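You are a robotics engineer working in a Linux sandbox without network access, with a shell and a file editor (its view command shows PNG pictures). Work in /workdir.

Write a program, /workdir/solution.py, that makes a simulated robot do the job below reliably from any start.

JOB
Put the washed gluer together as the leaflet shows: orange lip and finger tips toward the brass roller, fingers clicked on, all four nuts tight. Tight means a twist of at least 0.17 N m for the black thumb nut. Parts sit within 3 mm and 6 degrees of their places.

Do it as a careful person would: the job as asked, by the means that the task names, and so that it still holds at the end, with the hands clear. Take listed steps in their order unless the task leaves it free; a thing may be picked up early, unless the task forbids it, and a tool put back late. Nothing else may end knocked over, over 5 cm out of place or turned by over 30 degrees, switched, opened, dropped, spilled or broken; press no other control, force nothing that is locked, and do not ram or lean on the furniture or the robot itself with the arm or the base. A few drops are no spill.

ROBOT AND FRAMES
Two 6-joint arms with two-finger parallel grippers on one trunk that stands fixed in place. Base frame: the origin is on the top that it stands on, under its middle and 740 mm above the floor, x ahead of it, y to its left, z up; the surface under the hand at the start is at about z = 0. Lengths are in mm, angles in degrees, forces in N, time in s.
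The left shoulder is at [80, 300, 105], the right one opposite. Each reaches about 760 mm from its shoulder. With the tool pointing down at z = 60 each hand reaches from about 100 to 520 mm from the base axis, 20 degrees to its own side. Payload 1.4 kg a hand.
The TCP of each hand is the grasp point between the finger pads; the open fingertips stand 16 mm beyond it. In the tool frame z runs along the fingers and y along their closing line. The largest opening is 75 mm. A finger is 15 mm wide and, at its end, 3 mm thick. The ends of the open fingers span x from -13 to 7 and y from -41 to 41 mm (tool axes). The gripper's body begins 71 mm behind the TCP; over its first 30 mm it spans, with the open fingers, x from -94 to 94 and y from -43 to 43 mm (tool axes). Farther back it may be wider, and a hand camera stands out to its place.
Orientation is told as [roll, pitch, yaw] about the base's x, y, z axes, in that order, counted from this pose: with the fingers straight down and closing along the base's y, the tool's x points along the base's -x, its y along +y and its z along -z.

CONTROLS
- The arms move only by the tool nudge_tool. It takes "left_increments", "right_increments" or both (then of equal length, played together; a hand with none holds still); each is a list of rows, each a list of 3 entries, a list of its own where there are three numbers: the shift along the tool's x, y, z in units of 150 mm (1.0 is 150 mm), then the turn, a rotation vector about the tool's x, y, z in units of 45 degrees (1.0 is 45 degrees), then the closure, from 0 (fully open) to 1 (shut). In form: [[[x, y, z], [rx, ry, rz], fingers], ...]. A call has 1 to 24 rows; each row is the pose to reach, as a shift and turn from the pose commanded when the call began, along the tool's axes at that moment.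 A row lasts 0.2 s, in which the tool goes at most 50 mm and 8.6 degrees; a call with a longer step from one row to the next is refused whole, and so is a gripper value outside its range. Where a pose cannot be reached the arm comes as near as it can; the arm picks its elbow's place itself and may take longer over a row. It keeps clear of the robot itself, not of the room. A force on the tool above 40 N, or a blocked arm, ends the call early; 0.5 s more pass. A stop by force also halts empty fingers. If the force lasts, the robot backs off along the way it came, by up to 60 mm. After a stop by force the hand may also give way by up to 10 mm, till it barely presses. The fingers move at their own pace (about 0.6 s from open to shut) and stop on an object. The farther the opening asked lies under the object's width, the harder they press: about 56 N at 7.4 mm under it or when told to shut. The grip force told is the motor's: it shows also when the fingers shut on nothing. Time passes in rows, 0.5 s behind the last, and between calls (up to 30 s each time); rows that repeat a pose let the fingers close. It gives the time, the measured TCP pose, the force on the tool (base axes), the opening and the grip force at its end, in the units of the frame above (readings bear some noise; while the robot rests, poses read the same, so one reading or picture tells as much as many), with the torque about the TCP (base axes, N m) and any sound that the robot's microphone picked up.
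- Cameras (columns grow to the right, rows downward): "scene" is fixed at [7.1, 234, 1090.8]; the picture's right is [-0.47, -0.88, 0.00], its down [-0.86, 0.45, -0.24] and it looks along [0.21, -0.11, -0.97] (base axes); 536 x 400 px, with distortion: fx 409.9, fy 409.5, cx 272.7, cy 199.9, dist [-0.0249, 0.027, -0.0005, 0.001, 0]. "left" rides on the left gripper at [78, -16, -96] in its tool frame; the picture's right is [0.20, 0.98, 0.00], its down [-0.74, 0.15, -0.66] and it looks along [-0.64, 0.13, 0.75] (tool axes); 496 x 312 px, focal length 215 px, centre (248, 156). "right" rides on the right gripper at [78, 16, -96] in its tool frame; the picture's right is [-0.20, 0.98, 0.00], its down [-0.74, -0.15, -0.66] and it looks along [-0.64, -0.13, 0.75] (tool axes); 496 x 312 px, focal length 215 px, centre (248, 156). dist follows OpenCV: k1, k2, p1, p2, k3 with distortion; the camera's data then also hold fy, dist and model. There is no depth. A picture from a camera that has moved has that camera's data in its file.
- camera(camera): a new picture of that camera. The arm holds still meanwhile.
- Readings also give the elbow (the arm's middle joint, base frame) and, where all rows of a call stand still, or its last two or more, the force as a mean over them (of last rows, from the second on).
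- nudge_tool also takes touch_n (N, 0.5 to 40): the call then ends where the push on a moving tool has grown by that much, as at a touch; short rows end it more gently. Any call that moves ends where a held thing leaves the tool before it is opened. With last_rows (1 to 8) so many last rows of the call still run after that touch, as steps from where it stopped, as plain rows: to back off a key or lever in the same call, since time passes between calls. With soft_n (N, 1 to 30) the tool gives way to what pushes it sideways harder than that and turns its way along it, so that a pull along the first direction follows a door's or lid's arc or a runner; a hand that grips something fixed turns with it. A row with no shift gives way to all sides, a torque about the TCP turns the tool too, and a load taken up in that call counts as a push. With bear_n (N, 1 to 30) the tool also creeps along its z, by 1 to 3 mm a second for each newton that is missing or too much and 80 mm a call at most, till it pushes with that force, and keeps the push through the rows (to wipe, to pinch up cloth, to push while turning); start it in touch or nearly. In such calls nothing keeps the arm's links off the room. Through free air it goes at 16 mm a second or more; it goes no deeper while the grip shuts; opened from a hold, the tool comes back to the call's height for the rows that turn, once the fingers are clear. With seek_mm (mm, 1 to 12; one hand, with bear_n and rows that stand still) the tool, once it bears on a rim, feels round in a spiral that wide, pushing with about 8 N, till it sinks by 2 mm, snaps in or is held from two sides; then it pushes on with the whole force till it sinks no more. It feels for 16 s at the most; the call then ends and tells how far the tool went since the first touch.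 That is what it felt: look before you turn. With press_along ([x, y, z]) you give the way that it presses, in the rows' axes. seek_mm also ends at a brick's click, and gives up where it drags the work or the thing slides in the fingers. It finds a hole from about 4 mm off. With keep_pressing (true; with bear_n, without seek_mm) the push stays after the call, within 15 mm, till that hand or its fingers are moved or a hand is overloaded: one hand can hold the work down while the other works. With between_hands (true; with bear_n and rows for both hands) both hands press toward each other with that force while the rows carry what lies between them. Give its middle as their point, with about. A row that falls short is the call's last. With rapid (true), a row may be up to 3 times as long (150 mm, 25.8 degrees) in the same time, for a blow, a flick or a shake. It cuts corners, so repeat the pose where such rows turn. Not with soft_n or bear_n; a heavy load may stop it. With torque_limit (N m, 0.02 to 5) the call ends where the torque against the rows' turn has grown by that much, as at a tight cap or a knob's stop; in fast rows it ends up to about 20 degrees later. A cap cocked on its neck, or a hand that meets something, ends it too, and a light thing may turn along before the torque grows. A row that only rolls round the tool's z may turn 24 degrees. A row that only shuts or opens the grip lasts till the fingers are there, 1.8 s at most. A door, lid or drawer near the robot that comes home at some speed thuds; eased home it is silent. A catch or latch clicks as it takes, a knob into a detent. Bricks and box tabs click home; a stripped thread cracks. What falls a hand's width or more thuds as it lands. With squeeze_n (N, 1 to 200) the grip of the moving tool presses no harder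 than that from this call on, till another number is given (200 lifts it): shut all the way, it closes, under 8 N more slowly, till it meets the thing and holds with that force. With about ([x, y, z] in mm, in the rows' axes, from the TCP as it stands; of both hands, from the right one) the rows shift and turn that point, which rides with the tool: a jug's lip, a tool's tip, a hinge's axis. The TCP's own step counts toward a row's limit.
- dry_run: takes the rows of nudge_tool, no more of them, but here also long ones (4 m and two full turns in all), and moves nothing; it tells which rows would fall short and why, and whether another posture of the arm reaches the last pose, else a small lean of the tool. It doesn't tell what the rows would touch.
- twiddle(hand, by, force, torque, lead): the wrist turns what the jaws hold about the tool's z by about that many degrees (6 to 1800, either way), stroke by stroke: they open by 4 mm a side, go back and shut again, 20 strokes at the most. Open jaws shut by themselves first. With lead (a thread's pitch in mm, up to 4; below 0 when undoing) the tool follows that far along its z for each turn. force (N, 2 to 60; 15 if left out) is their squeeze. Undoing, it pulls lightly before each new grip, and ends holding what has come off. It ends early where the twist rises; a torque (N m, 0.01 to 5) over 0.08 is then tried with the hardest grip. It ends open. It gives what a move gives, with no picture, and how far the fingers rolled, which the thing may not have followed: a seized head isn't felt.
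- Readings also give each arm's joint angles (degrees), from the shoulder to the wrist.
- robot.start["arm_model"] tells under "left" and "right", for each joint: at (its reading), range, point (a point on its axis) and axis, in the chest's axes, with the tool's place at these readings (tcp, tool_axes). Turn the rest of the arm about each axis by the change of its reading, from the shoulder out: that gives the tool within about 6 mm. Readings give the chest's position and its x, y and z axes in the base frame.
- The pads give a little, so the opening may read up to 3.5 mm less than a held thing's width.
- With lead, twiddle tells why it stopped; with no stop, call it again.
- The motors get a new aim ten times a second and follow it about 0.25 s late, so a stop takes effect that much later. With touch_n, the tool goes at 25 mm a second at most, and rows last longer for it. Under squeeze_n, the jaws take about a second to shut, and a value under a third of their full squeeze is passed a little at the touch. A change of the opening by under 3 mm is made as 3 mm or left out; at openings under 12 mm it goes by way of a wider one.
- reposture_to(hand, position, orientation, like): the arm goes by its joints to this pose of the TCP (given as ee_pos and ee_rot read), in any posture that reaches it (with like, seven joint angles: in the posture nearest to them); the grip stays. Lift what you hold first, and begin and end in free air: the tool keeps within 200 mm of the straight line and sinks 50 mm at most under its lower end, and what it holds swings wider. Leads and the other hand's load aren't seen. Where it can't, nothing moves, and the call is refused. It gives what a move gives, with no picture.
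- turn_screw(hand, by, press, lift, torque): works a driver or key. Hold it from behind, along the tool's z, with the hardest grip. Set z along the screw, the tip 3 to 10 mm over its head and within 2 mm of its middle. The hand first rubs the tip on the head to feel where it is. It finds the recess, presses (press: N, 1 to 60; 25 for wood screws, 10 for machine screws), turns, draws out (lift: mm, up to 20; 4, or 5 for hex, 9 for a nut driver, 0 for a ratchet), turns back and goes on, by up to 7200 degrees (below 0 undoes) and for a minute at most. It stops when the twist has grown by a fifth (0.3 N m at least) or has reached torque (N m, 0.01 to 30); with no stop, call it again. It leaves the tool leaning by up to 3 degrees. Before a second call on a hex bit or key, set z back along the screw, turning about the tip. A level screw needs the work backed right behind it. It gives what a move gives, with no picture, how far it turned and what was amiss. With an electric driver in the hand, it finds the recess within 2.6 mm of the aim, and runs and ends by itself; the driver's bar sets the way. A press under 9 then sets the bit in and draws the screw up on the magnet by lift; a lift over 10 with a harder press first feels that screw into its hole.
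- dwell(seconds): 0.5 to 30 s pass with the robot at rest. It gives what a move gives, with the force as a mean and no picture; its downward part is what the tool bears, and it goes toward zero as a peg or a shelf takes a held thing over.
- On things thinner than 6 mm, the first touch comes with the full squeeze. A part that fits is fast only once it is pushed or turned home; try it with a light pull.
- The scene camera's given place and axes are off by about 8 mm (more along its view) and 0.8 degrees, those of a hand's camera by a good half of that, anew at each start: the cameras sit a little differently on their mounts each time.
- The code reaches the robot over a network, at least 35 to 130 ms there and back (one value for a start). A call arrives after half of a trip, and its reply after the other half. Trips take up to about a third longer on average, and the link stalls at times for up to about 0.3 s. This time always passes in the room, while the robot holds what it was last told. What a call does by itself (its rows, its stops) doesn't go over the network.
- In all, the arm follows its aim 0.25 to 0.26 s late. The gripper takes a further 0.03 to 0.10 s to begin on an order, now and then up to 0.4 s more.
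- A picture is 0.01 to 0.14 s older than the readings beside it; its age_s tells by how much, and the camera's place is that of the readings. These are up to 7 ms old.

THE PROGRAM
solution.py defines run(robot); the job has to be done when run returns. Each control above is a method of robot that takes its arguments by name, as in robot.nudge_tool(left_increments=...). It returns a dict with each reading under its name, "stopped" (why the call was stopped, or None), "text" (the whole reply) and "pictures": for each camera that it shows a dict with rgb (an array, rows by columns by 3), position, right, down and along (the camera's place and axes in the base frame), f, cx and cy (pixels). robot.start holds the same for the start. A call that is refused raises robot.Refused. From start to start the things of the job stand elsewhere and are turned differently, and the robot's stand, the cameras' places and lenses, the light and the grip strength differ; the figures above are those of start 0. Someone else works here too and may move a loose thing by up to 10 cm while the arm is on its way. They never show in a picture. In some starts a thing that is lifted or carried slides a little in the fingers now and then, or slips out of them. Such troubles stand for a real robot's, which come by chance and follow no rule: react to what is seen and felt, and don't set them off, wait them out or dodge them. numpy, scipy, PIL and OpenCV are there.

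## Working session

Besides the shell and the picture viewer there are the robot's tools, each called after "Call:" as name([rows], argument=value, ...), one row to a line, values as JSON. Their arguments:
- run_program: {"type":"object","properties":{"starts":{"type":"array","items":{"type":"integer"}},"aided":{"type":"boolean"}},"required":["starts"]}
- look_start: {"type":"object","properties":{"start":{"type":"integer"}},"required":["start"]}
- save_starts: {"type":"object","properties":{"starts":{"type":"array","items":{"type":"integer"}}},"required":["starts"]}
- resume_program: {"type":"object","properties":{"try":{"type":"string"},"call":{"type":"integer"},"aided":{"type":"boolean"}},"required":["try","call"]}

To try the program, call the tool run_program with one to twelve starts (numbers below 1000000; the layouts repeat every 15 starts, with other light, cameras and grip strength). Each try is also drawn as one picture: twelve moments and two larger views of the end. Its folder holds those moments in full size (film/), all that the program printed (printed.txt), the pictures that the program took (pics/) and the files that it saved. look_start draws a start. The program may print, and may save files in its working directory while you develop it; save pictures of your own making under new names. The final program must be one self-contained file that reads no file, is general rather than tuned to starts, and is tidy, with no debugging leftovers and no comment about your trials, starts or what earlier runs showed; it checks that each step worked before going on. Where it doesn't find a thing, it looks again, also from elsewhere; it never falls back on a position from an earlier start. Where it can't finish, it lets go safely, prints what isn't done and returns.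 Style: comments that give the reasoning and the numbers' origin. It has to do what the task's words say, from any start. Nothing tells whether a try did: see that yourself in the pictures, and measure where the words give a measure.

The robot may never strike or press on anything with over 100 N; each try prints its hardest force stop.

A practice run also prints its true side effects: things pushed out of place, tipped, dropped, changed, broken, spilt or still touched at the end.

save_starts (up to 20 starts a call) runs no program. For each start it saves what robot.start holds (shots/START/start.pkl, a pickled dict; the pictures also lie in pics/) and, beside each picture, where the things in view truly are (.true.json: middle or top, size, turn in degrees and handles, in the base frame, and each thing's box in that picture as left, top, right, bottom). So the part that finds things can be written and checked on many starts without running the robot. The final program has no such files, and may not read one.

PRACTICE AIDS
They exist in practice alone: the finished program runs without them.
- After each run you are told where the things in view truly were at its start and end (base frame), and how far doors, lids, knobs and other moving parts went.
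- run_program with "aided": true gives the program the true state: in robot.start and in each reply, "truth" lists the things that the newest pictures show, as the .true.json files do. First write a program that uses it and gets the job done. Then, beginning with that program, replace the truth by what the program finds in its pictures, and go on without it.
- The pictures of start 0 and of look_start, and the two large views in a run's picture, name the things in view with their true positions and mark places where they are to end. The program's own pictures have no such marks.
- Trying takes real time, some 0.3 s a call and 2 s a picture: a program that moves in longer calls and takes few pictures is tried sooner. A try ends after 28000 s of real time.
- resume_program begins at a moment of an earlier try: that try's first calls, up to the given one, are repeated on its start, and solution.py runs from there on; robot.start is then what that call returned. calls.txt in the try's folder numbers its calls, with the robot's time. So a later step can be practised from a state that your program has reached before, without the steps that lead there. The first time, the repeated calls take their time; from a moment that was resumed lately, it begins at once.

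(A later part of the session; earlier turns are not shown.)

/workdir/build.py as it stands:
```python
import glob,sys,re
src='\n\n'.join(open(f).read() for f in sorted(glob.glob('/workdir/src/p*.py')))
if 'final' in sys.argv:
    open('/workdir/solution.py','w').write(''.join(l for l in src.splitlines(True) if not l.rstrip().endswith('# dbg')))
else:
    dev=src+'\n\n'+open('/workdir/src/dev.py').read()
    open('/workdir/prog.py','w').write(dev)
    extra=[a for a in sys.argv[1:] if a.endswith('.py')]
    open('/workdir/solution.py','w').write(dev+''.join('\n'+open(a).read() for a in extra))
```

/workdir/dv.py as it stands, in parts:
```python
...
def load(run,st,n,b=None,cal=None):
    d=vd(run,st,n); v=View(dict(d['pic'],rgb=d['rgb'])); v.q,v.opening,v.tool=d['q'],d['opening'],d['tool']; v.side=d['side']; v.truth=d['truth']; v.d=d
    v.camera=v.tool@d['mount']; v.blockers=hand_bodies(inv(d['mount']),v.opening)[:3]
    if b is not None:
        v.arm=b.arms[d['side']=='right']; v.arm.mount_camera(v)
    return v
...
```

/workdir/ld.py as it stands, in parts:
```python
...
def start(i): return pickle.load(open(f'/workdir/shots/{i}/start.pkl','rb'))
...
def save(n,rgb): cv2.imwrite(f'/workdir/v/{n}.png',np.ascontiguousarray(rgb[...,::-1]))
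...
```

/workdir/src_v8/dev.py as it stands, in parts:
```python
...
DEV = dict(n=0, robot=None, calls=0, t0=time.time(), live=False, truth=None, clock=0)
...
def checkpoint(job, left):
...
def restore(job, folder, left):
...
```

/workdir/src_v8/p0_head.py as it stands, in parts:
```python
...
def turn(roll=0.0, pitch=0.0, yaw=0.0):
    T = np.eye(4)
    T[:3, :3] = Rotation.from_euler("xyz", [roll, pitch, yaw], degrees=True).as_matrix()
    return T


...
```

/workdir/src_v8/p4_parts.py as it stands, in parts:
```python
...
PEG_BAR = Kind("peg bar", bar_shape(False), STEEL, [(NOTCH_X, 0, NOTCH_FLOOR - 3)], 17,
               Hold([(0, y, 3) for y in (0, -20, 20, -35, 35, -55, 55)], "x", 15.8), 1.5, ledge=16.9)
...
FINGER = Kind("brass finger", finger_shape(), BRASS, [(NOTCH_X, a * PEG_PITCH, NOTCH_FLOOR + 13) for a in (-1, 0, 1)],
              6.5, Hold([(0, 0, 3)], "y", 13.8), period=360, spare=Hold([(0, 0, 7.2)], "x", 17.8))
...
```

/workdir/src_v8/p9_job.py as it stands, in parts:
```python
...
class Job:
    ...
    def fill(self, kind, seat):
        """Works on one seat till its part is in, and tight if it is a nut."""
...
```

View /workdir/v/a.png

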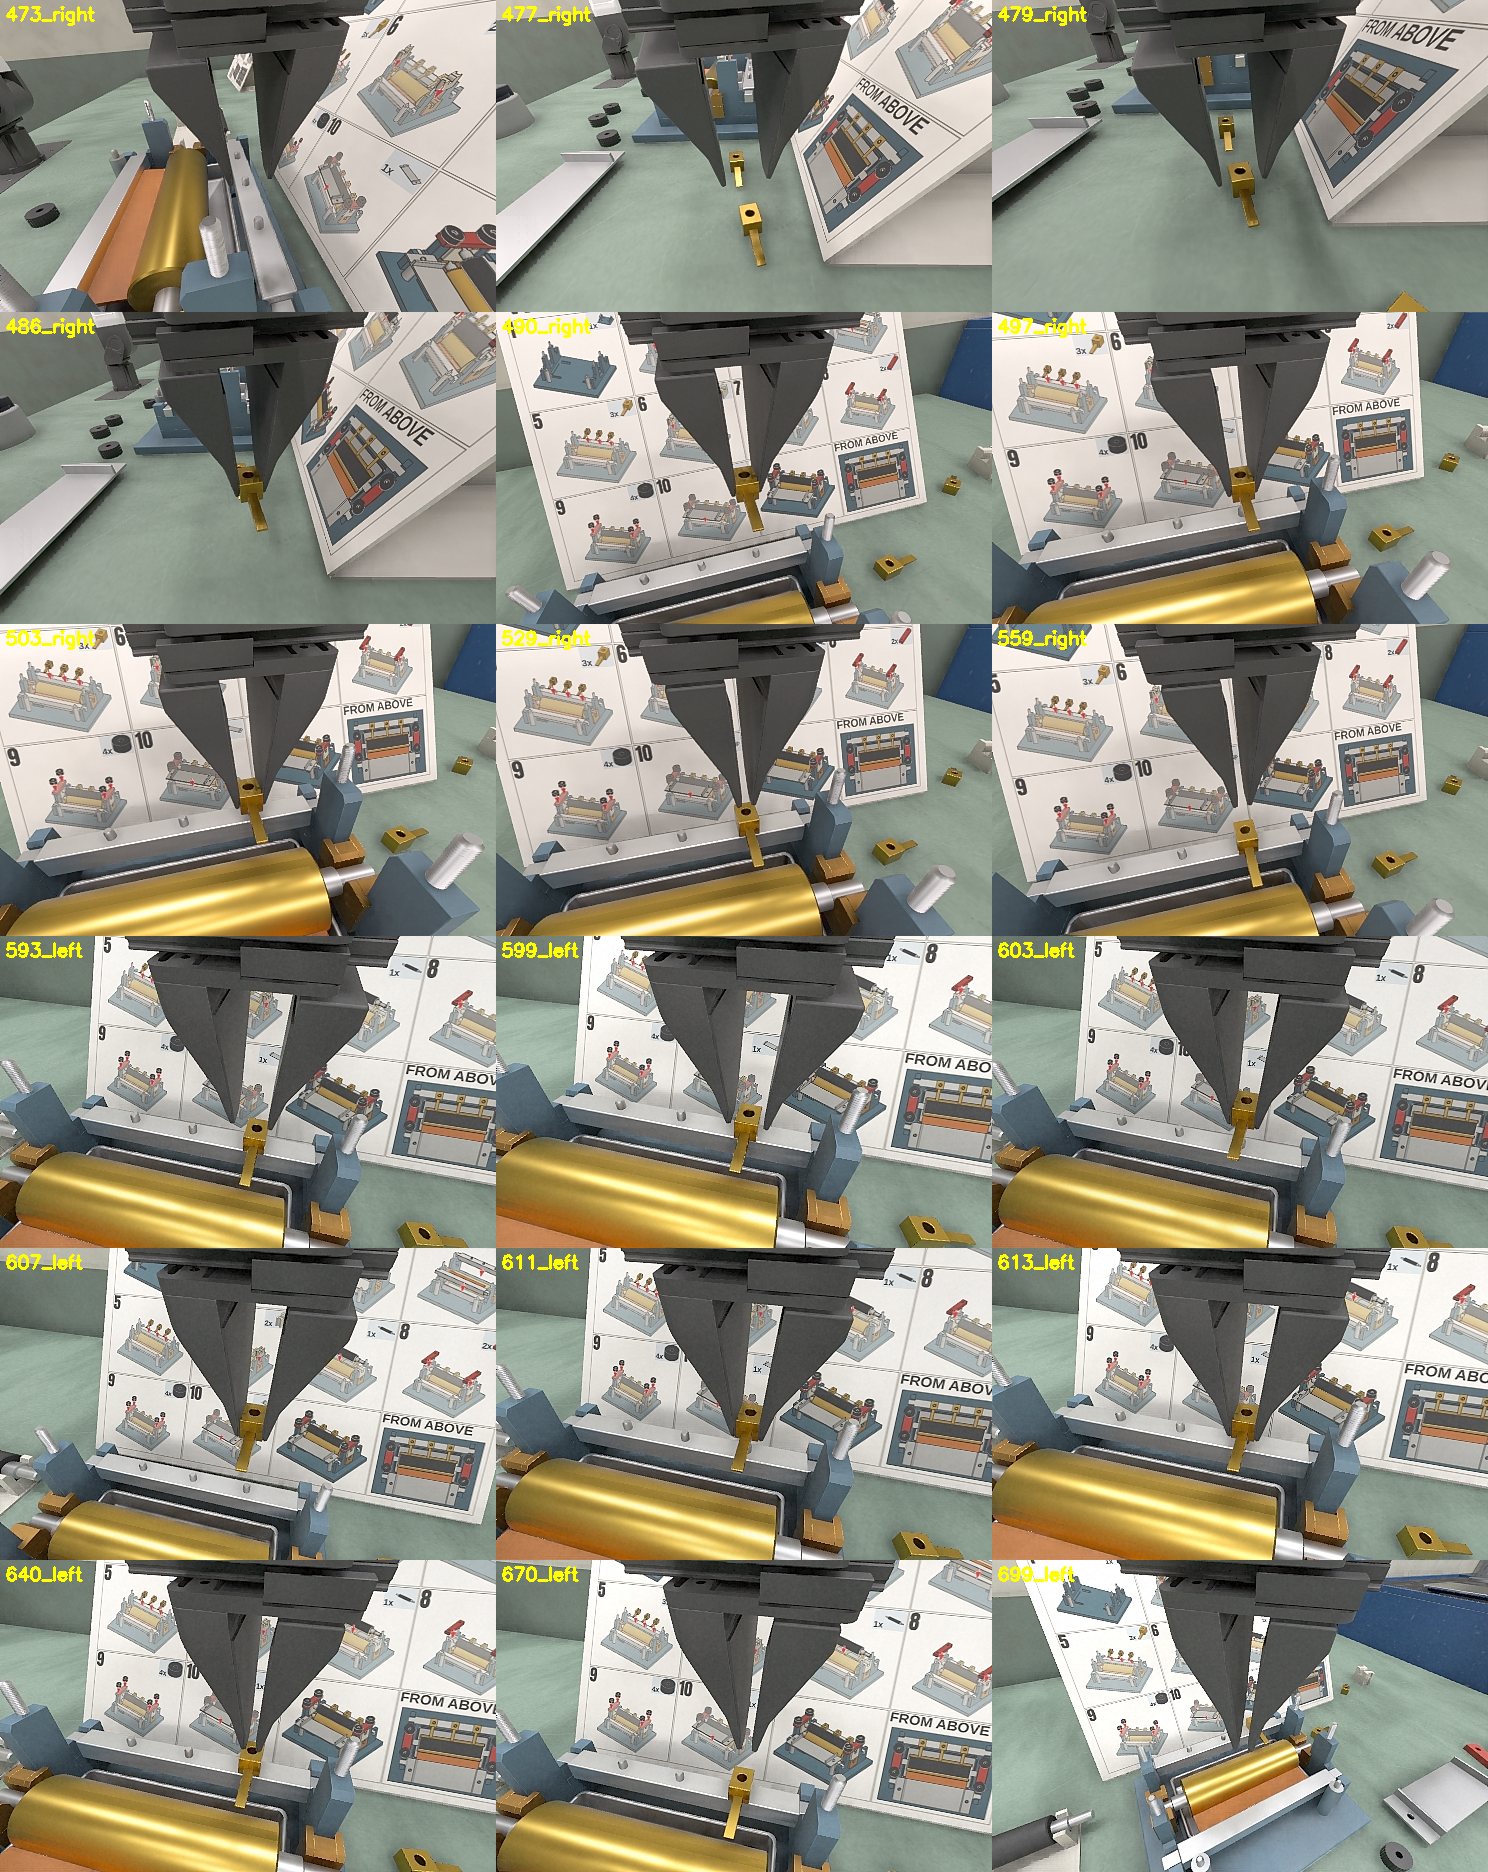

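```bash
cd /workdir; for d in runs/0*/; do [ -f $d/notes.txt ] || continue; s=$(grep -h "stock peg bar" $d/notes.txt | sed 's/.*stock peg bar //' | awk '{print $1}' | tr '\n' ' '); t=$(grep -h "== peg bar" $d/notes.txt | sed 's/.*) \(True\|False\) //' | awk '{printf "%s:%s ", $1, $NF}'); p=$(grep -h "  push" $d/notes.txt | awk '{printf "%d%s ", $(NF-1), substr($NF,1,1)}'); [ -n "$t" ] && echo "$(basename $d) | $s | $t | $p"; done | cut -c1-190
```

```text
017_start17 | 0.82@366,-184,-0,175  | [403.25:179.12]  | 
017_start19 | 0.74@450,-204,0,-1  | [400.23:0.54]  | 
018_start17 | 0.81@366,-184,-0,175 0.87@315,-180,-0,175  | [402.88:] [402.88:]  | -19 11 01 02 02 -22 -16 -19 01 31 -21 -12 47 -11 01 01 02 12 01 11 11 02 02 02 11 01 01 11 12 12 09 01 -11 2
018_start19 | 0.73@450,-204,0,-1  | [400.59:0.49]  | 41 01 01 02 -22 -12 -55 -69 01 -11 -11 02 -26 -29 41 01 -22 -52 51 -49 -11 -21 -12 02 09 -21 -21 -31 -41 02 -46 01 01 -21 12 -12 -63 01 -
019_start15 | 0.88@351,-203,0,177  | [405.67:176.97] [405.67:176.97] [405.67:176.97]  | 00 00 0] 0- 
019_start19 | 0.73@451,-204,0,-1  | [400.73:0.51]  | 00 00 0- 
019_start23 | 0.87@349,-207,-0,173  | [390.06:] [390.06:] [390.06:] [390.06:]  | 
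021_start31 | 0.84@378,-171,0,2 0.90@383,-176,-0,2  | [413.49:0.67] [413.49:0.67] [413.49:0.67]  | 13T 19T 13T 
021_start32 | 0.88@365,-184,-0,175  | [402.42:179.05]  | 25T 10T 16T 
021_start33 | 0.90@336,-179,-0,2  | [393.88:-0.82]  | 25T 19T 13T 
021_start34 | 0.76@451,-204,0,-1  | [400.32:]  | 19T 22T 31F 31F 31F 31F 31F 31F 31F 31F 31F 31F 
021_start35 | 0.84@469,-123,-0,5  | [398.68:0.45]  | 31F 22T 16T 16T 
023_start36 | 0.88@341,-202,0,8  | [386.29:]  | 19T 19T 19T 
023_start37 | 0.83@344,-181,-0,172  | [:-179.29]  | 22T 10T 19T 
023_start38 | 0.87@349,-207,0,173  | [390.52:179.41]  | 22T 19T 25T 
023_start39 | 0.88@345,-185,-0,1  | [400.23:0.37]  | 22T 16T 16T 
023_start40 | 0.87@372,-214,-1,-2  | [402.58:-0.79]  | 22T 16T 22T 
023_start41 | 0.86@368,-199,0,4  | [410.24:]  | 22T 31F 19T 
024_start42 | 0.73@450,-193,-0,4  | [402.93:1.33]  | 13T 25F 34F 34F 25F 34F 34F 25F 34F 34F 25F 34F 34F 25F 25F 25F 25F 25F 25F 25F 25F 25F 25F 25F 25F 25F 34F 34F 25F 34F 34F 
024_start43 | 0.89@345,-214,-0,3  | [400.47:]  | 19T 22T 16T 
024_start44 | 0.87@367,-178,-0,3  | [402.15:-0.02]  | 22T 16T 13T 
024_start45 | 0.90@352,-204,-0,177  | [406.34:177.16]  | 22T 16T 22T 
024_start46 | 0.76@381,-170,0,2  | [415.05:0.98]  | 10T 22T 16T 
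024_start47 | 0.90@365,-184,-0,175  | [402.3:178.96]  | 10T 16T 13T 
024_start48 | 0.87@336,-177,0,2  | [393.48:-0.71]  | 16T 16T 19T 
024_start49 | 0.85@451,-203,0,-1  | [400.56:0.66]  | 16T 25F 25F 25F 25F 25F 25F 25F 25F 25F 25F 25F 25F 25F 25F 25F 25F 25F 25F 25F 34F 34F 25F 25F 34F 
024_start50 | 0.83@470,-130,-0,5  | [398.62:0.23]  | 19T 16T 16T 
025_start49 | 0.78@448,-206,0,-2/0 0.88(0, 0.88(0, 0.90(0, 0.90(0, 0.87(0, 0.87(0, 0.91(0, 0.91(0, 0.94@367,-366,0,40/0 0.94@367,-366,0,40/0  | tumble:18.43] tumble:18.43] tumble:18.43] tumb
026_start51 | 0.87@339,-201,0,8/0  | seat:1.52]  | 16T 22T 25F 19T 
026_start52 | 0.87@345,-181,-0,172/0  | seat:-179.27]  | 22T 19T 13T 
026_start53 | 0.79@349,-208,0,173/0  | seat:179.49] seat:179.49]  | 22T 25F 25F 25F 25F 25F 25F 25F 25F 25F 25F 25F 25F 25T 16T 
026_start54 | 0.78@344,-185,0,1/0  | seat:0.63]  | 25T 16T 16T 
026_start57 | 0.61@451,-195,0,3/0  | seat:1.47]  | 10T 25F 16T 19T 
028_start77 | 0.86@366,-184,-0,175/0  | seat:179.07]  | 16T 13T 10T 
028_start78 | 0.90@334,-177,-0,2/0  | seat:]  | 16T 19T 22T 
028_start79 | 0.72@451,-203,0,-1/0  | seat:0.73]  | 22T 19T 19T 
028_start80 | 0.81@470,-127,-0,5/0  | seat:0.32]  | 19T 16T 16T 
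028_start81 | 0.89@340,-200,-0,8/0 0.91@341,-200,-1,9/0 0.91@341,-200,-1,9/0  | seat:] seat:]  | 19T 22T 19T 
028_start82 | 0.87@344,-181,0,172/0  | seat:-179.41]  | 19T 13T 19T 
028_start83 | 0.86@347,-207,-0,173/0  | seat:]  | 19T 16T 22T 
028_start84 | 0.91@345,-184,-0,1/0  | seat:0.42]  | 25F 13T 25T 19T 
030_start63 | 0.86@334,-177,0,2/0  | seat:-0.68]  | 19T 19T 22T 
030_start64 | 0.78@450,-203,0,-2/0  | seat:]  | 13T 16T 25F 22T 
030_start65 | 0.77@467,-126,-0,5/0  | seat:0.19]  | 22T 22T 19T 
030_start85 | 0.85@373,-213,0,-2/0  | seat:-0.75]  | 25F 25F 19T 13T 22T 
030_start89 | 0.89@366,-179,-0,3/0  | seat:-0.15]  | 25T 13T 19T 
030_start91 | 0.89@380,-172,-0,2/0  | seat:0.63]  | 16T 22T 25F 10T 
```

```bash
cd /workdir; cat src/dev.py; ls; sed -n 1,12p runs/031_start93/printed.txt; grep -h -i -o "[^.\n]*\(click\|snap\)[^.\n]*" runs/030_start6*/replies.txt | sed 's/[0-9.]\+/N/g' | sort | uniq -c | sort -rn | head
```

```text
import os, pickle, time, sys
np.set_printoptions(precision=2, suppress=True, linewidth=200)
cv2.setNumThreads(1)
U = np.array([1, 1, 1, 57.2958, 57.2958, 57.2958])
DEV = dict(n=0, robot=None, calls=0, t0=time.time(), live=False, truth=None, clock=0)
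def note(*a):
    if not DEV['live']: return
    s = ' '.join(f'{x:.2f}' if isinstance(x, (float, np.floating)) else str(x) for x in a)
    with open('notes.txt', 'a') as f: f.write(f"[{DEV['calls']} p{DEV['n']-1}] {s}\n")
def keep(arm, view):
    if not DEV['live']: return
    os.makedirs('views', exist_ok=True)
    d = dict(side=arm.side, q=view.q, opening=view.opening, tool=view.tool, mount=arm.mount, errors=arm.errors, truth=DEV['truth'], pic={k: v for k, v in DEV['pic'].items() if k != 'rgb'},
             png=cv2.imencode('.png', view.rgb)[1], world=DEV['world']() if 'world' in DEV else None)
    pickle.dump(d, open(f"views/{DEV['n']:03d}.pkl", 'wb')); DEV['n'] += 1
class Spy:
    def __init__(s, r): s.r = r; s.start = r.start; s.Refused = r.Refused; DEV['live'] = True
    def __getattr__(s, name):
        def call(**k):
            DEV['calls'] += 1
            r = getattr(s.r, name)(**k)
            with open('replies.txt', 'a') as f: f.write(f"#{DEV['calls']} {name} {r.get('text', '') if name != 'camera' else ''}\n")
            if name == 'camera': DEV['truth'] = r.get('truth'); DEV['pic'] = r['pictures'][k['camera']]
            else:
                DEV['clock'] = r.get('clock', DEV['clock']); DEV['reply'] = r
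                for l in r['text'].split('\n'):
                    if any(w in l for w in ('sound', 'heard', 'click', 'thud', 'crack', 'microphone')) and 'snap' not in l: note('SOUND', l)
            return r
        return call
def guarded(f):
    def run(robot):
        import traceback
        try: f(Spy(robot))
        except Exception: note('CRASH', traceback.format_exc()); print('CRASH', traceback.format_exc().splitlines()[-1])
        note('cpu', time.process_time(), 'real', time.time() - DEV['t0'], 'clock', DEV['clock'])
    return run
def checkpoint(job, left):
    if not DEV['live']: return
    b = job.bench; os.makedirs('state', exist_ok=True)
    d = dict(calls=DEV['calls'], n=DEV['n'], left=left, frame=b.frame, leaflet=[p for _, p in b.leaflet], cradles=[p for s, p in b.fixtures if s is CRADLE],
             last_seen={k.name: p for k, p in b.last_seen.items()},
             parts=[dict({k: v for k, v in vars(p).items() if k not in ('kind', 'shape')}, kind=p.kind.name + getattr(p.kind, 'label', '')) for p in b.parts],
             arms=[{k: v for k, v in vars(a).items() if k != 'robot'} for a in b.arms])
    pickle.dump(d, open(f'state/{left:02d}.pkl', 'wb'))
    if not os.path.exists('state/bare.pkl'): pickle.dump(dict(bare=b.bare.bare, seen=b.bare.seen), open('state/bare.pkl', 'wb'))
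    note('step', left, 'clock', DEV['clock'])
run = guarded(run)
def restore(job, folder, left):
    b = job.bench; d = pickle.load(open(f'{folder}/state/{left:02d}.pkl', 'rb')); K = {k.name + getattr(e, 'label', ''): e for k in KINDS for e in [k] + k.toppled}
    b.frame = d['frame']; b.leaflet = [(LEAFLET, p) for p in d['leaflet']]; b.fixtures += [(CRADLE, p) for p in d['cradles']]
    b.last_seen = {K[n]: p for n, p in d['last_seen'].items()}; b.parts = []
    for e in d['parts']:
        p = Part(K[e['kind']], e['pose']); vars(p).update({k: v for k, v in e.items() if k != 'kind'}); b.parts.append(p)
    for a, e in zip(b.arms, d['arms']): vars(a).update(e)
    b.bare = Overhead.__new__(Overhead); vars(b.bare).update(pickle.load(open(f'{folder}/state/bare.pkl', 'rb')))
    DEV['calls'], DEV['n'] = d['calls'], d['n']
    return d
build.py
dv.py
e1.py
e2.py
e3.py
e4.py
e5.py
e6.py
ed.py
endpics.py
ex.py
exp_topple.py
final_v6.py
final_v7.py
final_v8.py
fm.py
gm.pkl
gm.py
kin.py
ld.py
lint.py
mask5.pkl
meas.py
nn.py
pics
pm.py
prog.py
prog_old.py
runs
shots
solution.py
src
src_v1
src_v2
src_v3
src_v4
src_v5
src_v6
src_v7
src_v8
ss.py
start0
t1.pkl
t1.py
t10.py
t11.py
t12.py
t13.py
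t14.py
t15.py
t16.py
t17.py
t18.py
t19.py
t2.pkl
t2.py
t20.py
t21.py
t22.py
t23.py
t24.py
t25.py
t26.py
t27.py
t28.py
t29.py
t3.pkl
t3.py
t30.py
t31.py
t32.py
t33.pkl
t33.py
t34.py
t35.py
t36.py
t37.py
t38.py
t39.py
t4.pkl
t4.py
t40.py
t41.py
t42.py
t43.py
t44.py
t5.py
t50.py
t51.py
t52.py
t53.py
t54.py
t55.py
t56.py
t57.pkl
t57.py
t58.py
t59.py
t6.py
t60.py
t61.py
t62.py
t63.py
t7.py
t8.pkl
t8.py
t9.py
v
Setback with the peg bar: stopped in row 5 (right hand): the held thing left the tool.
Setback with the brass finger: it does not sit in its place.
Setback with the brass finger: it does not sit in its place.
Setback with the brass finger: it does not sit in its place.
Setback with the brass finger: it does not sit in its place.
Setback with the brass finger: it does not sit in its place.
Setback with the brass finger: it does not sit in its place.
Setback with the brass finger: it does not sit in its place.
Setback with the brass finger: it does not sit in its place.
Setback with the brass finger: it does not sit in its place.
Setback with the brass finger: it does not sit in its place.
Setback with the brass finger: it does not sit in its place.
      9 heard: snap
```

```bash
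cd /workdir; cat exp_topple.py; grep -n "step" runs/030_start63/notes.txt | head -8; grep -n "==\|push\|TROUBLE" runs/025_start49/notes.txt | tail -n 12 | cut -c1-150
python3 - <<'E'
import cv2,numpy as np,glob
from ld import grid as tiles, save
T=[]
for n,(x,y) in (('330_right',(245,170)),('450_right',(255,170)),('473_right',(250,200)),('497_right',(150,215)),('603_left',(150,185)),('412_right',(285,240))):
    im=cv2.imread(f'runs/031_start93/pics/{n}.png')[::-1,::-1,::-1]; c=np.pad(im,((100,100),(100,100),(0,0)))[y+100-60:y+100+60,x+100-60:x+100+60]
    c=np.ascontiguousarray(cv2.resize(c,None,fx=4.5,fy=4.5,interpolation=cv2.INTER_CUBIC)); cv2.putText(c,n,(5,20),0,.6,(255,255,0),2); T.append(c)
save('a',tiles(T,3))
E
```

```text
@guarded
def run(robot):
    job = Job(robot); b, h, pl = job.bench, job.handler, job.planner
    DEV['world'] = lambda: dict(frame=b.frame, parts=[(p.kind.name + getattr(p.kind, 'label', ''), p.pose, p.in_hand, p.seat is not None) for p in b.parts], leaflet=[p for _, p in b.leaflet])
    b.begin()
    checkpoint(job, 19)
    rng = np.random.default_rng(int(abs(robot.start['left_ee_pos'][0] * 10)))
    kinds = [FINGER, BRONZE_BEARING, CAP, NUT, WIPER, PEG_BAR, NYLON_BEARING]
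    rng.shuffle(kinds)
    job.fill(PLATE, PLATE.seats[0])
    for kind in kinds[:5]:
        try:
            loose = [p for p in b.parts if p.kind is kind]
            _, part, grip = pl.starts(loose)[0]
            note('## DROP', kind.name, grip.key)
            h.pick(part, grip); arm = grip.arm
            poses = pl.free_poses(part, [arm])[:40]
            for k in range(3000):
                long = kind.shape.radius > 60
                tilt = turn(0 if long else rng.uniform(-70, 70), rng.uniform(-70, 70) * (kind is not CAP))
                if tilt_of(tilt) < (60 if kind.shape.radius < 35 else 50) - k / 200: continue
                T = raised(kind.shape.grounded(poses[rng.integers(len(poses))] @ tilt), 48)
                q = arm.joints_for(T @ inv(part.in_hand), spare=4)
                if q is not None and lowest(b.bodies(arm, T @ inv(part.in_hand))) > 42 and clearance(b.bodies(arm, T @ inv(part.in_hand)), b.obstacles(), 15.) > 14: break
            note('## tilt', k, untwist(tilt)[3:] * 57.3, T[:3, 3])
            b.travel(arm, q); arm.relax(0.); arm.set_grip(OPEN); arm.held = None; arm.load_point = np.zeros(3); b.lose(part, T)
            arm.rise(30)
        except job.troubles as t:
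            note('TROUBLE in drop', t); job.empty_hands()
        for i in range(9):
            try:
                if b.missing(kind): job.find_again(kind, kind.seats[0])
                if b.missing(kind): note('## NOT FOUND'); break
                if not any(p.kind.upright is kind and p.kind is not kind for p in b.parts): note('## UPRIGHT', i); break
                job.move(kind, kind.seats[0])
            except job.troubles as t:
                note('TROUBLE', t); job.empty_hands()
        else: note('## GAVE UP')
    job.withdraw()
83:[103 p32] step 19 clock 111.70
113:[133 p39] step 18 clock 184.60
138:[169 p46] step 17 clock 236.40
163:[200 p53] step 16 clock 282.80
191:[230 p60] step 15 clock 331.70
219:[265 p67] step 14 clock 388.00
247:[297 p74] step 13 clock 441.20
288:[350 p83] step 12 clock 521.60
102:[141 p42] TROUBLE there is no way to take it there
106:[159 p48] == feed plate ('right', (0, 0, -1), 0, 0) False rest  [ 225.66 -174.1     9.13   -0.08    0.05    0.71]
119:[182 p52] == feed plate ('right', (0, 0, -7), 0, 7) True seat  [284.98  61.39  62.9    0.     0.     0.54]
168:[271 p74] == peg bar ('right', (0, -20, 8), 180, 0) False tumble (0, 90) [ 380.   -400.      6.55    9.6   -54.42   18.43]
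179:[284 p77] TROUBLE stopped in row 4 (right hand): the held thing left the tool; the commanded pose is now the measured one
182:[299 p81] == peg bar ('right', (0, -20, 8), 180, 0) False tumble (0, 90) [ 380.   -400.      6.55    9.6   -54.42   18.43]
189:[312 p83] TROUBLE stopped in row 5 (right hand): the held thing left the tool; the commanded pose is now the measured one
192:[327 p87] == peg bar ('right', (0, -20, 8), 180, 0) False tumble (0, 90) [ 380.   -400.      6.55    9.6   -54.42   18.43]
203:[350 p91] TROUBLE the hand is held up
208:[361 p92] == peg bar ('right', (0, 20, 8), 180, 0) False tumble (0, 90) [ 380.   -360.      6.55   19.17  -52.68   36.83]
223:[396 p101] == peg bar ('right', (0, 20, 8), 180, 0) False tumble (0, 90) [ 380.   -360.      6.55   19.17  -52.68   36.83]
251:[460 p116] == red cap ('left', (0, 0, 8), 0, 0) False tumble (90, 0) [160.   480.     3.64 -41.41 -34.75  74.52]
```

View /workdir/v/a.png

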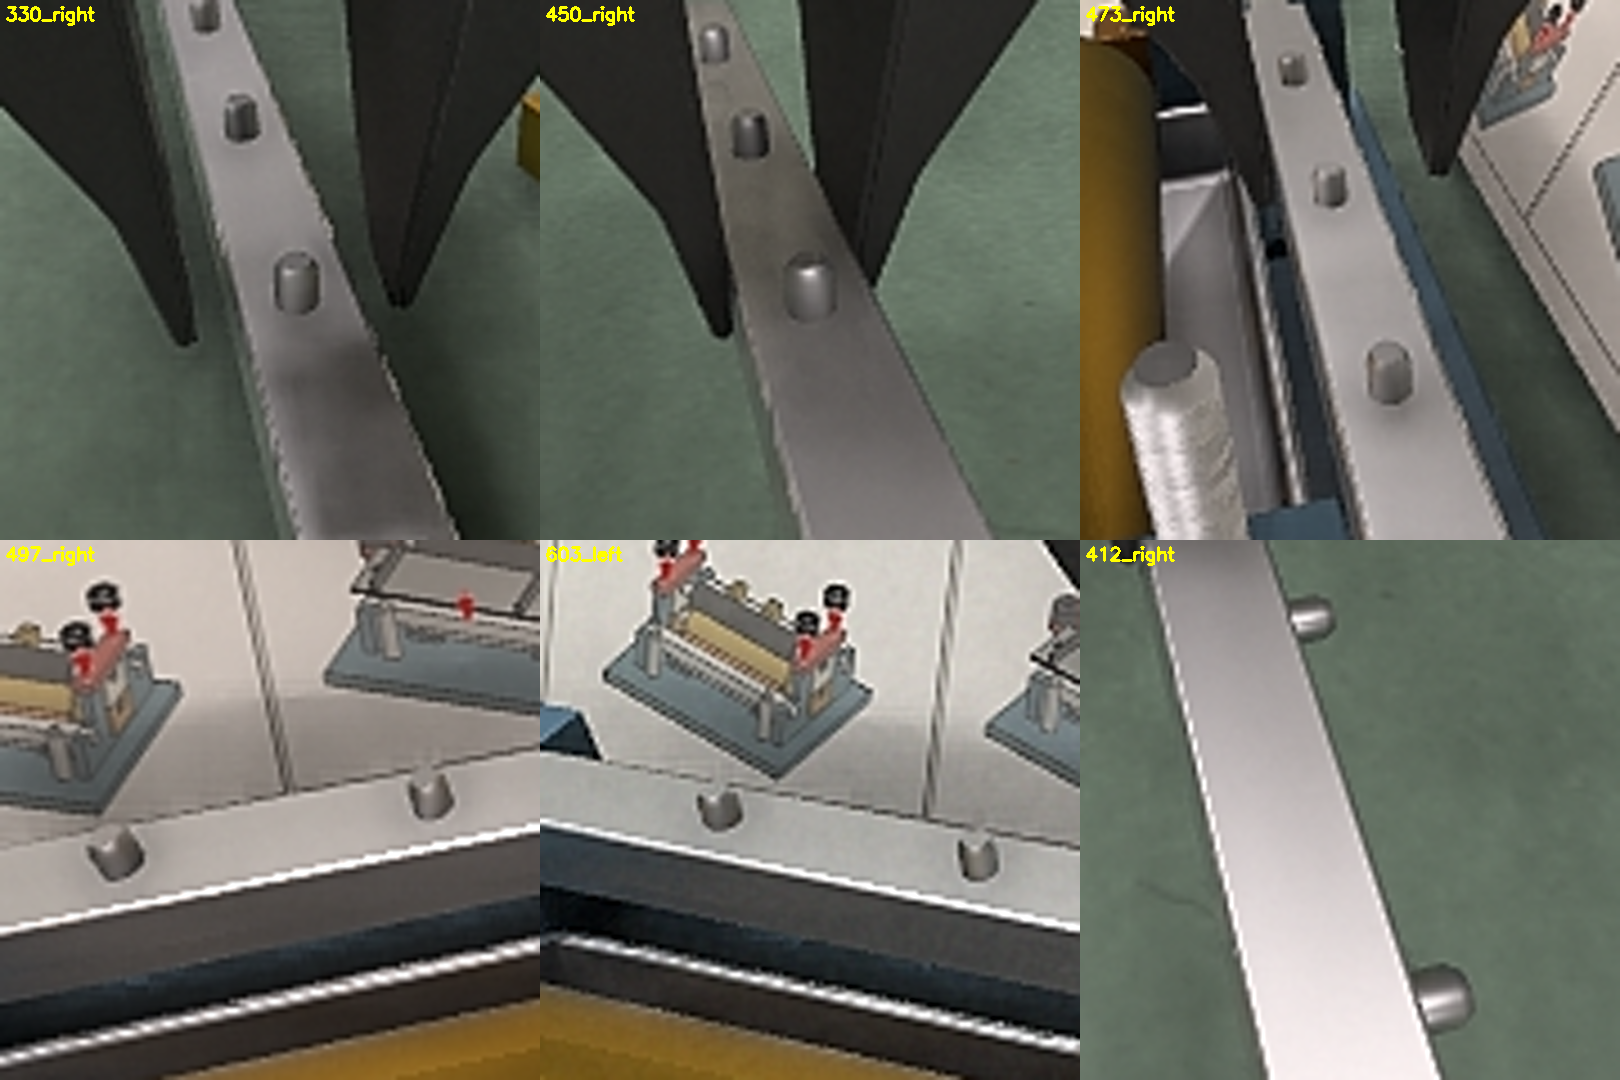

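```bash
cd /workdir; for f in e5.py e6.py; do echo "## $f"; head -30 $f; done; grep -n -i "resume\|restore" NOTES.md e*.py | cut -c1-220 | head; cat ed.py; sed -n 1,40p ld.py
```

```text
## e5.py
@guarded
def run(robot):
    j = Job(robot); b = j.bench; arm = b.arms[0]
    d = pickle.load(open('/workdir/runs/021_start33/state/05.pkl', 'rb'))
    arm.set_errors(d['arms'][0]['errors']); b.frame = d['frame']
    arm.follow(arm.eased(arm.goal, arm.lifted(arm.goal, 70))); arm.renew_aim()
    nut = Part(NUT, None); nut.seat = NUT.seats[0]
    for first, last, z in ((94, -76, 20), (80, -60, 20)):
        t = NutTurner(j.handler, nut, Grip(arm, NUT, (0, 0, 3.5), 0, 0), [first, last]); t.height = z
        b.travel(arm, arm.needs(t.tool(first, 22))); arm.renew_aim(); arm.go(t.tool(first, z))
        for k in range(6):
            arm.set_grip(0, 30)
            for y in np.linspace(first, last, 4)[1:]: t.swing(y, 1.5)
            a = arm.lag; q = arm.q
            arm.follow([arm.q]); arm.set_grip(33); t.swing(first)
            note('X', a, arm.lag, arm.q - arm.goal, q.round())
## e6.py
# test of the fallback: the outer fingers get no push while held
_click = Handler.click_on
def click_on(self, arm, most):
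    if arm.held is not None and abs((inv(self.bench.frame) @ arm.pose)[1, 3]) > 20: return
    _click(self, arm, most)
Handler.click_on = click_on
def sub(p, old, new, n=1):
    p='/workdir/src/'+p; s=open(p).read(); assert s.count(old)>=1, (p, old); open(p,'w').write(s.replace(old,new,n))
def between(p, a, b, new):
    p='/workdir/src/'+p; s=open(p).read(); i=s.index(a); j=s.index(b,i) if b else len(s); open(p,'w').write(s[:i]+new+s[j:])
A,P,B,PL,H,N,J,V='p3_arm.py','p4_parts.py','p5_bench.py','p6_plans.py','p7_handling.py','p8_nuts.py','p9_job.py','p2_vision.py'
import pickle, json, numpy as np, cv2
def start(i): return pickle.load(open(f'/workdir/shots/{i}/start.pkl','rb'))
def truth(i):
    T={}
    out=[]
    for c in ('scene','left','right'):
        for t in json.load(open(f'/workdir/shots/{i}/pics/000_{c}.true.json'))['things']:
            k=(t['name'],tuple(t['centre']))
            if k not in T: T[k]=1; out.append(t)
    return out
def save(n,rgb): cv2.imwrite(f'/workdir/v/{n}.png',np.ascontiguousarray(rgb[...,::-1]))
def log(run):
    import glob
    return pickle.load(open(glob.glob(f'/workdir/runs/{run:03d}_*/log.pkl')[0],'rb'))
def up(im,k,rot=True):
    im=cv2.resize(im,None,fx=k,fy=k,interpolation=cv2.INTER_CUBIC)
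    return np.ascontiguousarray(im[::-1,::-1]) if rot else im
def grid(ims,n):
    ims=list(ims); h=max(i.shape[0] for i in ims); w=max(i.shape[1] for i in ims)
    ims=[np.pad(i,((0,h-i.shape[0]),(0,w-i.shape[1]),(0,0))) for i in ims]
    while len(ims)%n: ims.append(ims[0]*0)
    return np.vstack([np.hstack(ims[k:k+n]) for k in range(0,len(ims),n)])
def gam(im,g=0.7): return (255*(im/255.)**g).astype('uint8')
def logs(run,st): return pickle.load(open(f'/workdir/runs/{run:03d}_start{st}/log.pkl','rb'))
def rundir(run,st=None):
    import glob
    return sorted(glob.glob(f'/workdir/runs/{run:03d}_start{"*" if st is None else st}'))[0]
def vd(run,st,n):
    d=pickle.load(open(f'{rundir(run,st)}/views/{n:03d}.pkl','rb')); d['rgb']=cv2.imdecode(d['png'],1); return d
def nviews(run,st):
    import os
    return len(os.listdir(rundir(run,st)+'/views'))
def small(im,k): return np.ascontiguousarray(cv2.resize(im,None,fx=k,fy=k,interpolation=cv2.INTER_AREA)[::-1,::-1])
```

```bash
cd /workdir; cat > e7.py <<'E'
@guarded
def run(robot):
    robot.start = pickle.load(open('/workdir/shots/3/start.pkl', 'rb'))
    job = Job(robot); restore(job, '/workdir/runs/030_start63', 14); b, h, pl = job.bench, job.handler, job.planner
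    DEV['world'] = lambda: dict(frame=b.frame, parts=[(p.kind.name + getattr(p.kind, 'label', ''), p.pose, p.in_hand, p.seat is not None) for p in b.parts], leaflet=[p for _, p in b.leaflet])
    global MOVES
    bar = next(p for p in b.parts if p.kind is PEG_BAR)
    PEG_BAR.period = 360; bar.pose = bar.pose @ turn(yaw=180)
    job.fill(PEG_BAR, PEG_BAR.seats[0]); checkpoint(job, 13)
    MOVES = 3
    for seat in (FINGER.seats[1], FINGER.seats[0]):
        try:
            job.fill(FINGER, seat); print('clicked', seat[1, 3])
        except Trouble as t:
            print('no click', seat[1, 3], t)
        checkpoint(job, 12 if seat is FINGER.seats[1] else 11)
E
python3 build.py e7.py
```

```text
(no output)
```

Call:
resume_program(try="030_start63", call=265)

```text
start 63: the program ran to its end; ended at 1220 s after 622 calls; force stops 1, the hardest at 40 N; side effects: none; picture: runs/032_start63/film.png
truly, at the start (base frame, mm): bronze bearing middle [162.0, 420.0, 15.0], turned -96.0 degrees; nylon bearing middle [225.0, -349.0, 16.0], turned -105.0 degrees; red cheek cap middle [363.0, 474.0, 5.0], turned -59.0 degrees; bronze bearing middle [223.0, 413.0, 15.0], turned -100.0 degrees; nylon bearing middle [484.0, -332.0, 16.0], turned -108.0 degrees; red cheek cap middle [225.0, -297.0, 5.0], turned -112.0 degrees; steel glue pan middle [214.0, 293.0, 12.0], turned -64.0 degrees; brass glue roller middle [324.0, 315.0, 25.0], turned -90.0 degrees; black rubber roller middle [396.0, 315.0, 25.0], turned -90.0 degrees; orange wiper bar middle [302.0, -186.0, 8.0], turned -89.0 degrees; peg bar middle [350.0, -175.0, 11.0], turned -88.0 degrees; steel feed plate middle [233.0, -170.0, 17.0], turned -93.0 degrees; black thumb nut middle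 [165.0, 55.0, 7.0], turned -77.0 degrees; black thumb nut middle [193.0, 138.0, 7.0], turned -116.0 degrees; black thumb nut middle [169.0, 10.0, 7.0], turned -85.0 degrees; black thumb nut middle [219.0, -48.0, 7.0], turned -110.0 degrees
truly, at the end (base frame, mm): bronze bearing middle [355.0, -30.0, 41.0], turned -90.0 degrees; nylon bearing middle [225.0, -349.0, 16.0], turned -105.0 degrees; red cheek cap middle [363.0, 474.0, 5.0], turned -59.0 degrees; bronze bearing middle [355.0, 150.0, 41.0], turned -90.0 degrees; nylon bearing middle [484.0, -332.0, 16.0], turned -108.0 degrees; red cheek cap middle [225.0, -297.0, 5.0], turned -112.0 degrees; steel glue pan middle [355.0, 61.0, 26.0], turned 90.0 degrees; brass glue roller middle [354.0, 61.0, 46.0], turned 90.0 degrees; black rubber roller middle [396.0, 315.0, 25.0], turned -90.0 degrees; orange wiper bar middle [316.0, 60.0, 49.0], turned -90.0 degrees; peg bar middle [405.0, 61.0, 52.0], turned 90.0 degrees; steel feed plate middle [233.0, -170.0, 17.0], turned -93.0 degrees; black thumb nut middle [165.0, 55.0, 7.0], turned -77.0 degrees; black thumb nut middle [193.0, 138.0, 7.0], turned -116.0 degrees; black thumb nut middle [169.0, 10.0, 7.0], turned -85.0 degrees; black thumb nut middle [219.0, -48.0, 7.0], turned -110.0 degrees
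Setback with the brass finger: it does not sit in its place.
Setback with the brass finger: it does not sit in its place.
Setback with the brass finger: it does not sit in its place.
no click 0.0 brass finger: it does not sit in its place
Setback with the brass finger: it does not sit in its place.
Setback with the brass finger: it does not sit in its place.
no click -43.5 brass finger: it does not sit in its place
```

```bash
cd /workdir; grep -n "==\|push\|TROUBLE\|sink\|fitted\|feel\|STOP\|SOUND" runs/032_start63/notes.txt | cut -c1-190; grep -n -B3 -A8 "passed its limit" runs/032_start63/replies.txt | cut -c1-200 | head -40
```

```text
1:[265 p67] == peg bar ('right', (0, 0, 3), 270, 0) False rest  [140. -40.   0.   0.   0. 120.]
14:[284 p71] == peg bar ('left', (0, 0, 3), 270, 7) True seat  [392.52  56.69  40.8    0.     0.    -0.68]
45:[323 p78]   sink -0.1,0.1,7.5 -0.7,-0.5,3.6 -0.6,-0.0,0.1
48:[327 p79]   fitted 0.86 206 0.59
50:[327 p79] == brass finger ('right', (0, 0, 3), 0, 21) True seat  [392.52  56.69  56.8    0.     0.    -0.68]
82:[366 p87]   sink 0.7,-0.2,5.0 0.7,-0.0,4.7 0.7,-0.2,4.3 0.6,-0.2,4.1
83:[369 p87]   feel -0.7,0.9,4.8 3.5,-2.2,4.7 1.0,0.7,0.2
84:[369 p87]   sink
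85:[376 p87]   push 25.00 False
90:[400 p88]   push 34.00 False
94:[425 p89]   push 34.00 False
97:[437 p90]   fitted 0.75 183 0.42
98:[437 p90] TROUBLE it does not sit in its place
99:[437 p90] == brass finger ('left', (0, 0, 3), 0, 7) True seat  [392.52  56.69  56.8    0.     0.    -0.68]
102:[443 p91]   fitted 0.85 182 0.28
106:[445 p92]   fitted 0.88 181 0.09
125:[464 p96]   sink -0.6,-0.4,5.9 -0.3,-0.1,5.6 -0.5,0.0,5.2 -0.8,-0.6,5.2
126:[467 p96]   feel -1.5,-0.8,6.0 1.4,1.0,3.2 -0.8,-0.8,1.2
127:[468 p96]   sink 1.1,0.6,0.6
128:[475 p96]   push 25.00 False
133:[503 p97]   push 34.00 False
137:[532 p98]   push 34.00 False
140:[544 p99]   fitted 0.94 178 -0.39
141:[544 p99] TROUBLE it does not sit in its place
143:[547 p100] == brass finger ('left', (0, 0, 3), 0, 14) True seat  [392.52  56.69  56.8    0.     0.    -0.68]
146:[551 p101]   fitted 0.88 181 -0.10
150:[554 p102]   fitted 0.81 181 -0.16
169:[573 p106]   sink 0.4,-0.6,6.0 0.5,-0.3,5.6 0.3,-0.7,5.3
170:[576 p106]   feel -4.3,-0.0,6.1 1.1,0.4,5.7 -0.1,-1.3,1.6
171:[577 p106]   sink 1.7,0.2,0.6
172:[584 p106]   push 25.00 False
177:[612 p107]   push 34.00 False
181:[638 p108]   push 34.00 False
184:[650 p109]   fitted 0.92 182 0.11
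185:[650 p109] TROUBLE it does not sit in its place
187:[650 p109] == brass finger ('left', (0, 0, 3), 0, 21) True seat  [392.    13.19  56.8    0.     0.    -0.68]
190:[654 p110]   fitted 0.85 170 0.26
194:[659 p111]   fitted 0.80 181 0.18
218:[684 p116]   sink 0.3,-0.9,5.4 0.7,-1.0,1.2 1.1,-0.8,1.1 1.0,-1.0,0.9
219:[691 p116]   push 25.00 False
224:[717 p117]   push 34.00 False
225:[725 p117] STOP left stopped in row 1 (left hand): the force on the tool passed its limit at 40 N (the readings are from after the stop); the commanded pose is now the measured one []
229:[743 p118]   push 34.00 False
232:[755 p119]   fitted 0.88 182 -0.02
233:[755 p119] TROUBLE it does not sit in its place
234:[755 p119] == brass finger ('right', (0, 0, 3), 0, 14) True seat  [392.    13.19  56.8    0.     0.    -0.68]
237:[761 p120]   fitted 0.87 183 -0.13
241:[765 p121]   fitted 0.73 181 0.09
260:[787 p125]   sink 0.9,0.0,7.2 1.0,0.5,1.1 1.3,0.4,0.9
261:[794 p125]   push 25.00 False
266:[818 p126]   push 34.00 False
270:[843 p127]   push 34.00 False
273:[855 p128]   fitted 0.74 183 0.65
274:[855 p128] TROUBLE it does not sit in its place
276:[858 p129] == brass finger ('left', (0, 0, 3), 0, 28) False rest  [240. 280.   0.   0.   0.  60.]
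279:[864 p130]   fitted 0.84 161 0.42
283:[870 p131]   fitted 0.83 181 2.09
7922-chest position: [0.0, 0.1, 105.1]
7923-chest axes: [[1.0, 0.0, 0.0], [0.0, 1.0, 0.0], [0.0, 0.0, 1.0]]
7924-stops so far: 1, the hardest at 40 N
7925:stopped in row 1 (left hand): the force on the tool passed its limit at 40 N (the readings are from after the stop); the commanded pose is now the measured one
7926-#726 nudge_tool clock: 1014.7
7927-left_ee_pos: [405.5, 9.1, 93.0]
7928-left_ee_rot: [-3.6, -24.7, 2.0]
7929-left_wrist_force: [0.2, -1.4, 0.5]
7930-left_mean force: [1.11, -1.2, 0.95]
7931-left_torque: [-0.02, -0.05, 0.01]
7932-left_opening: 6.0
7933-left_finger_force: 0.1
```

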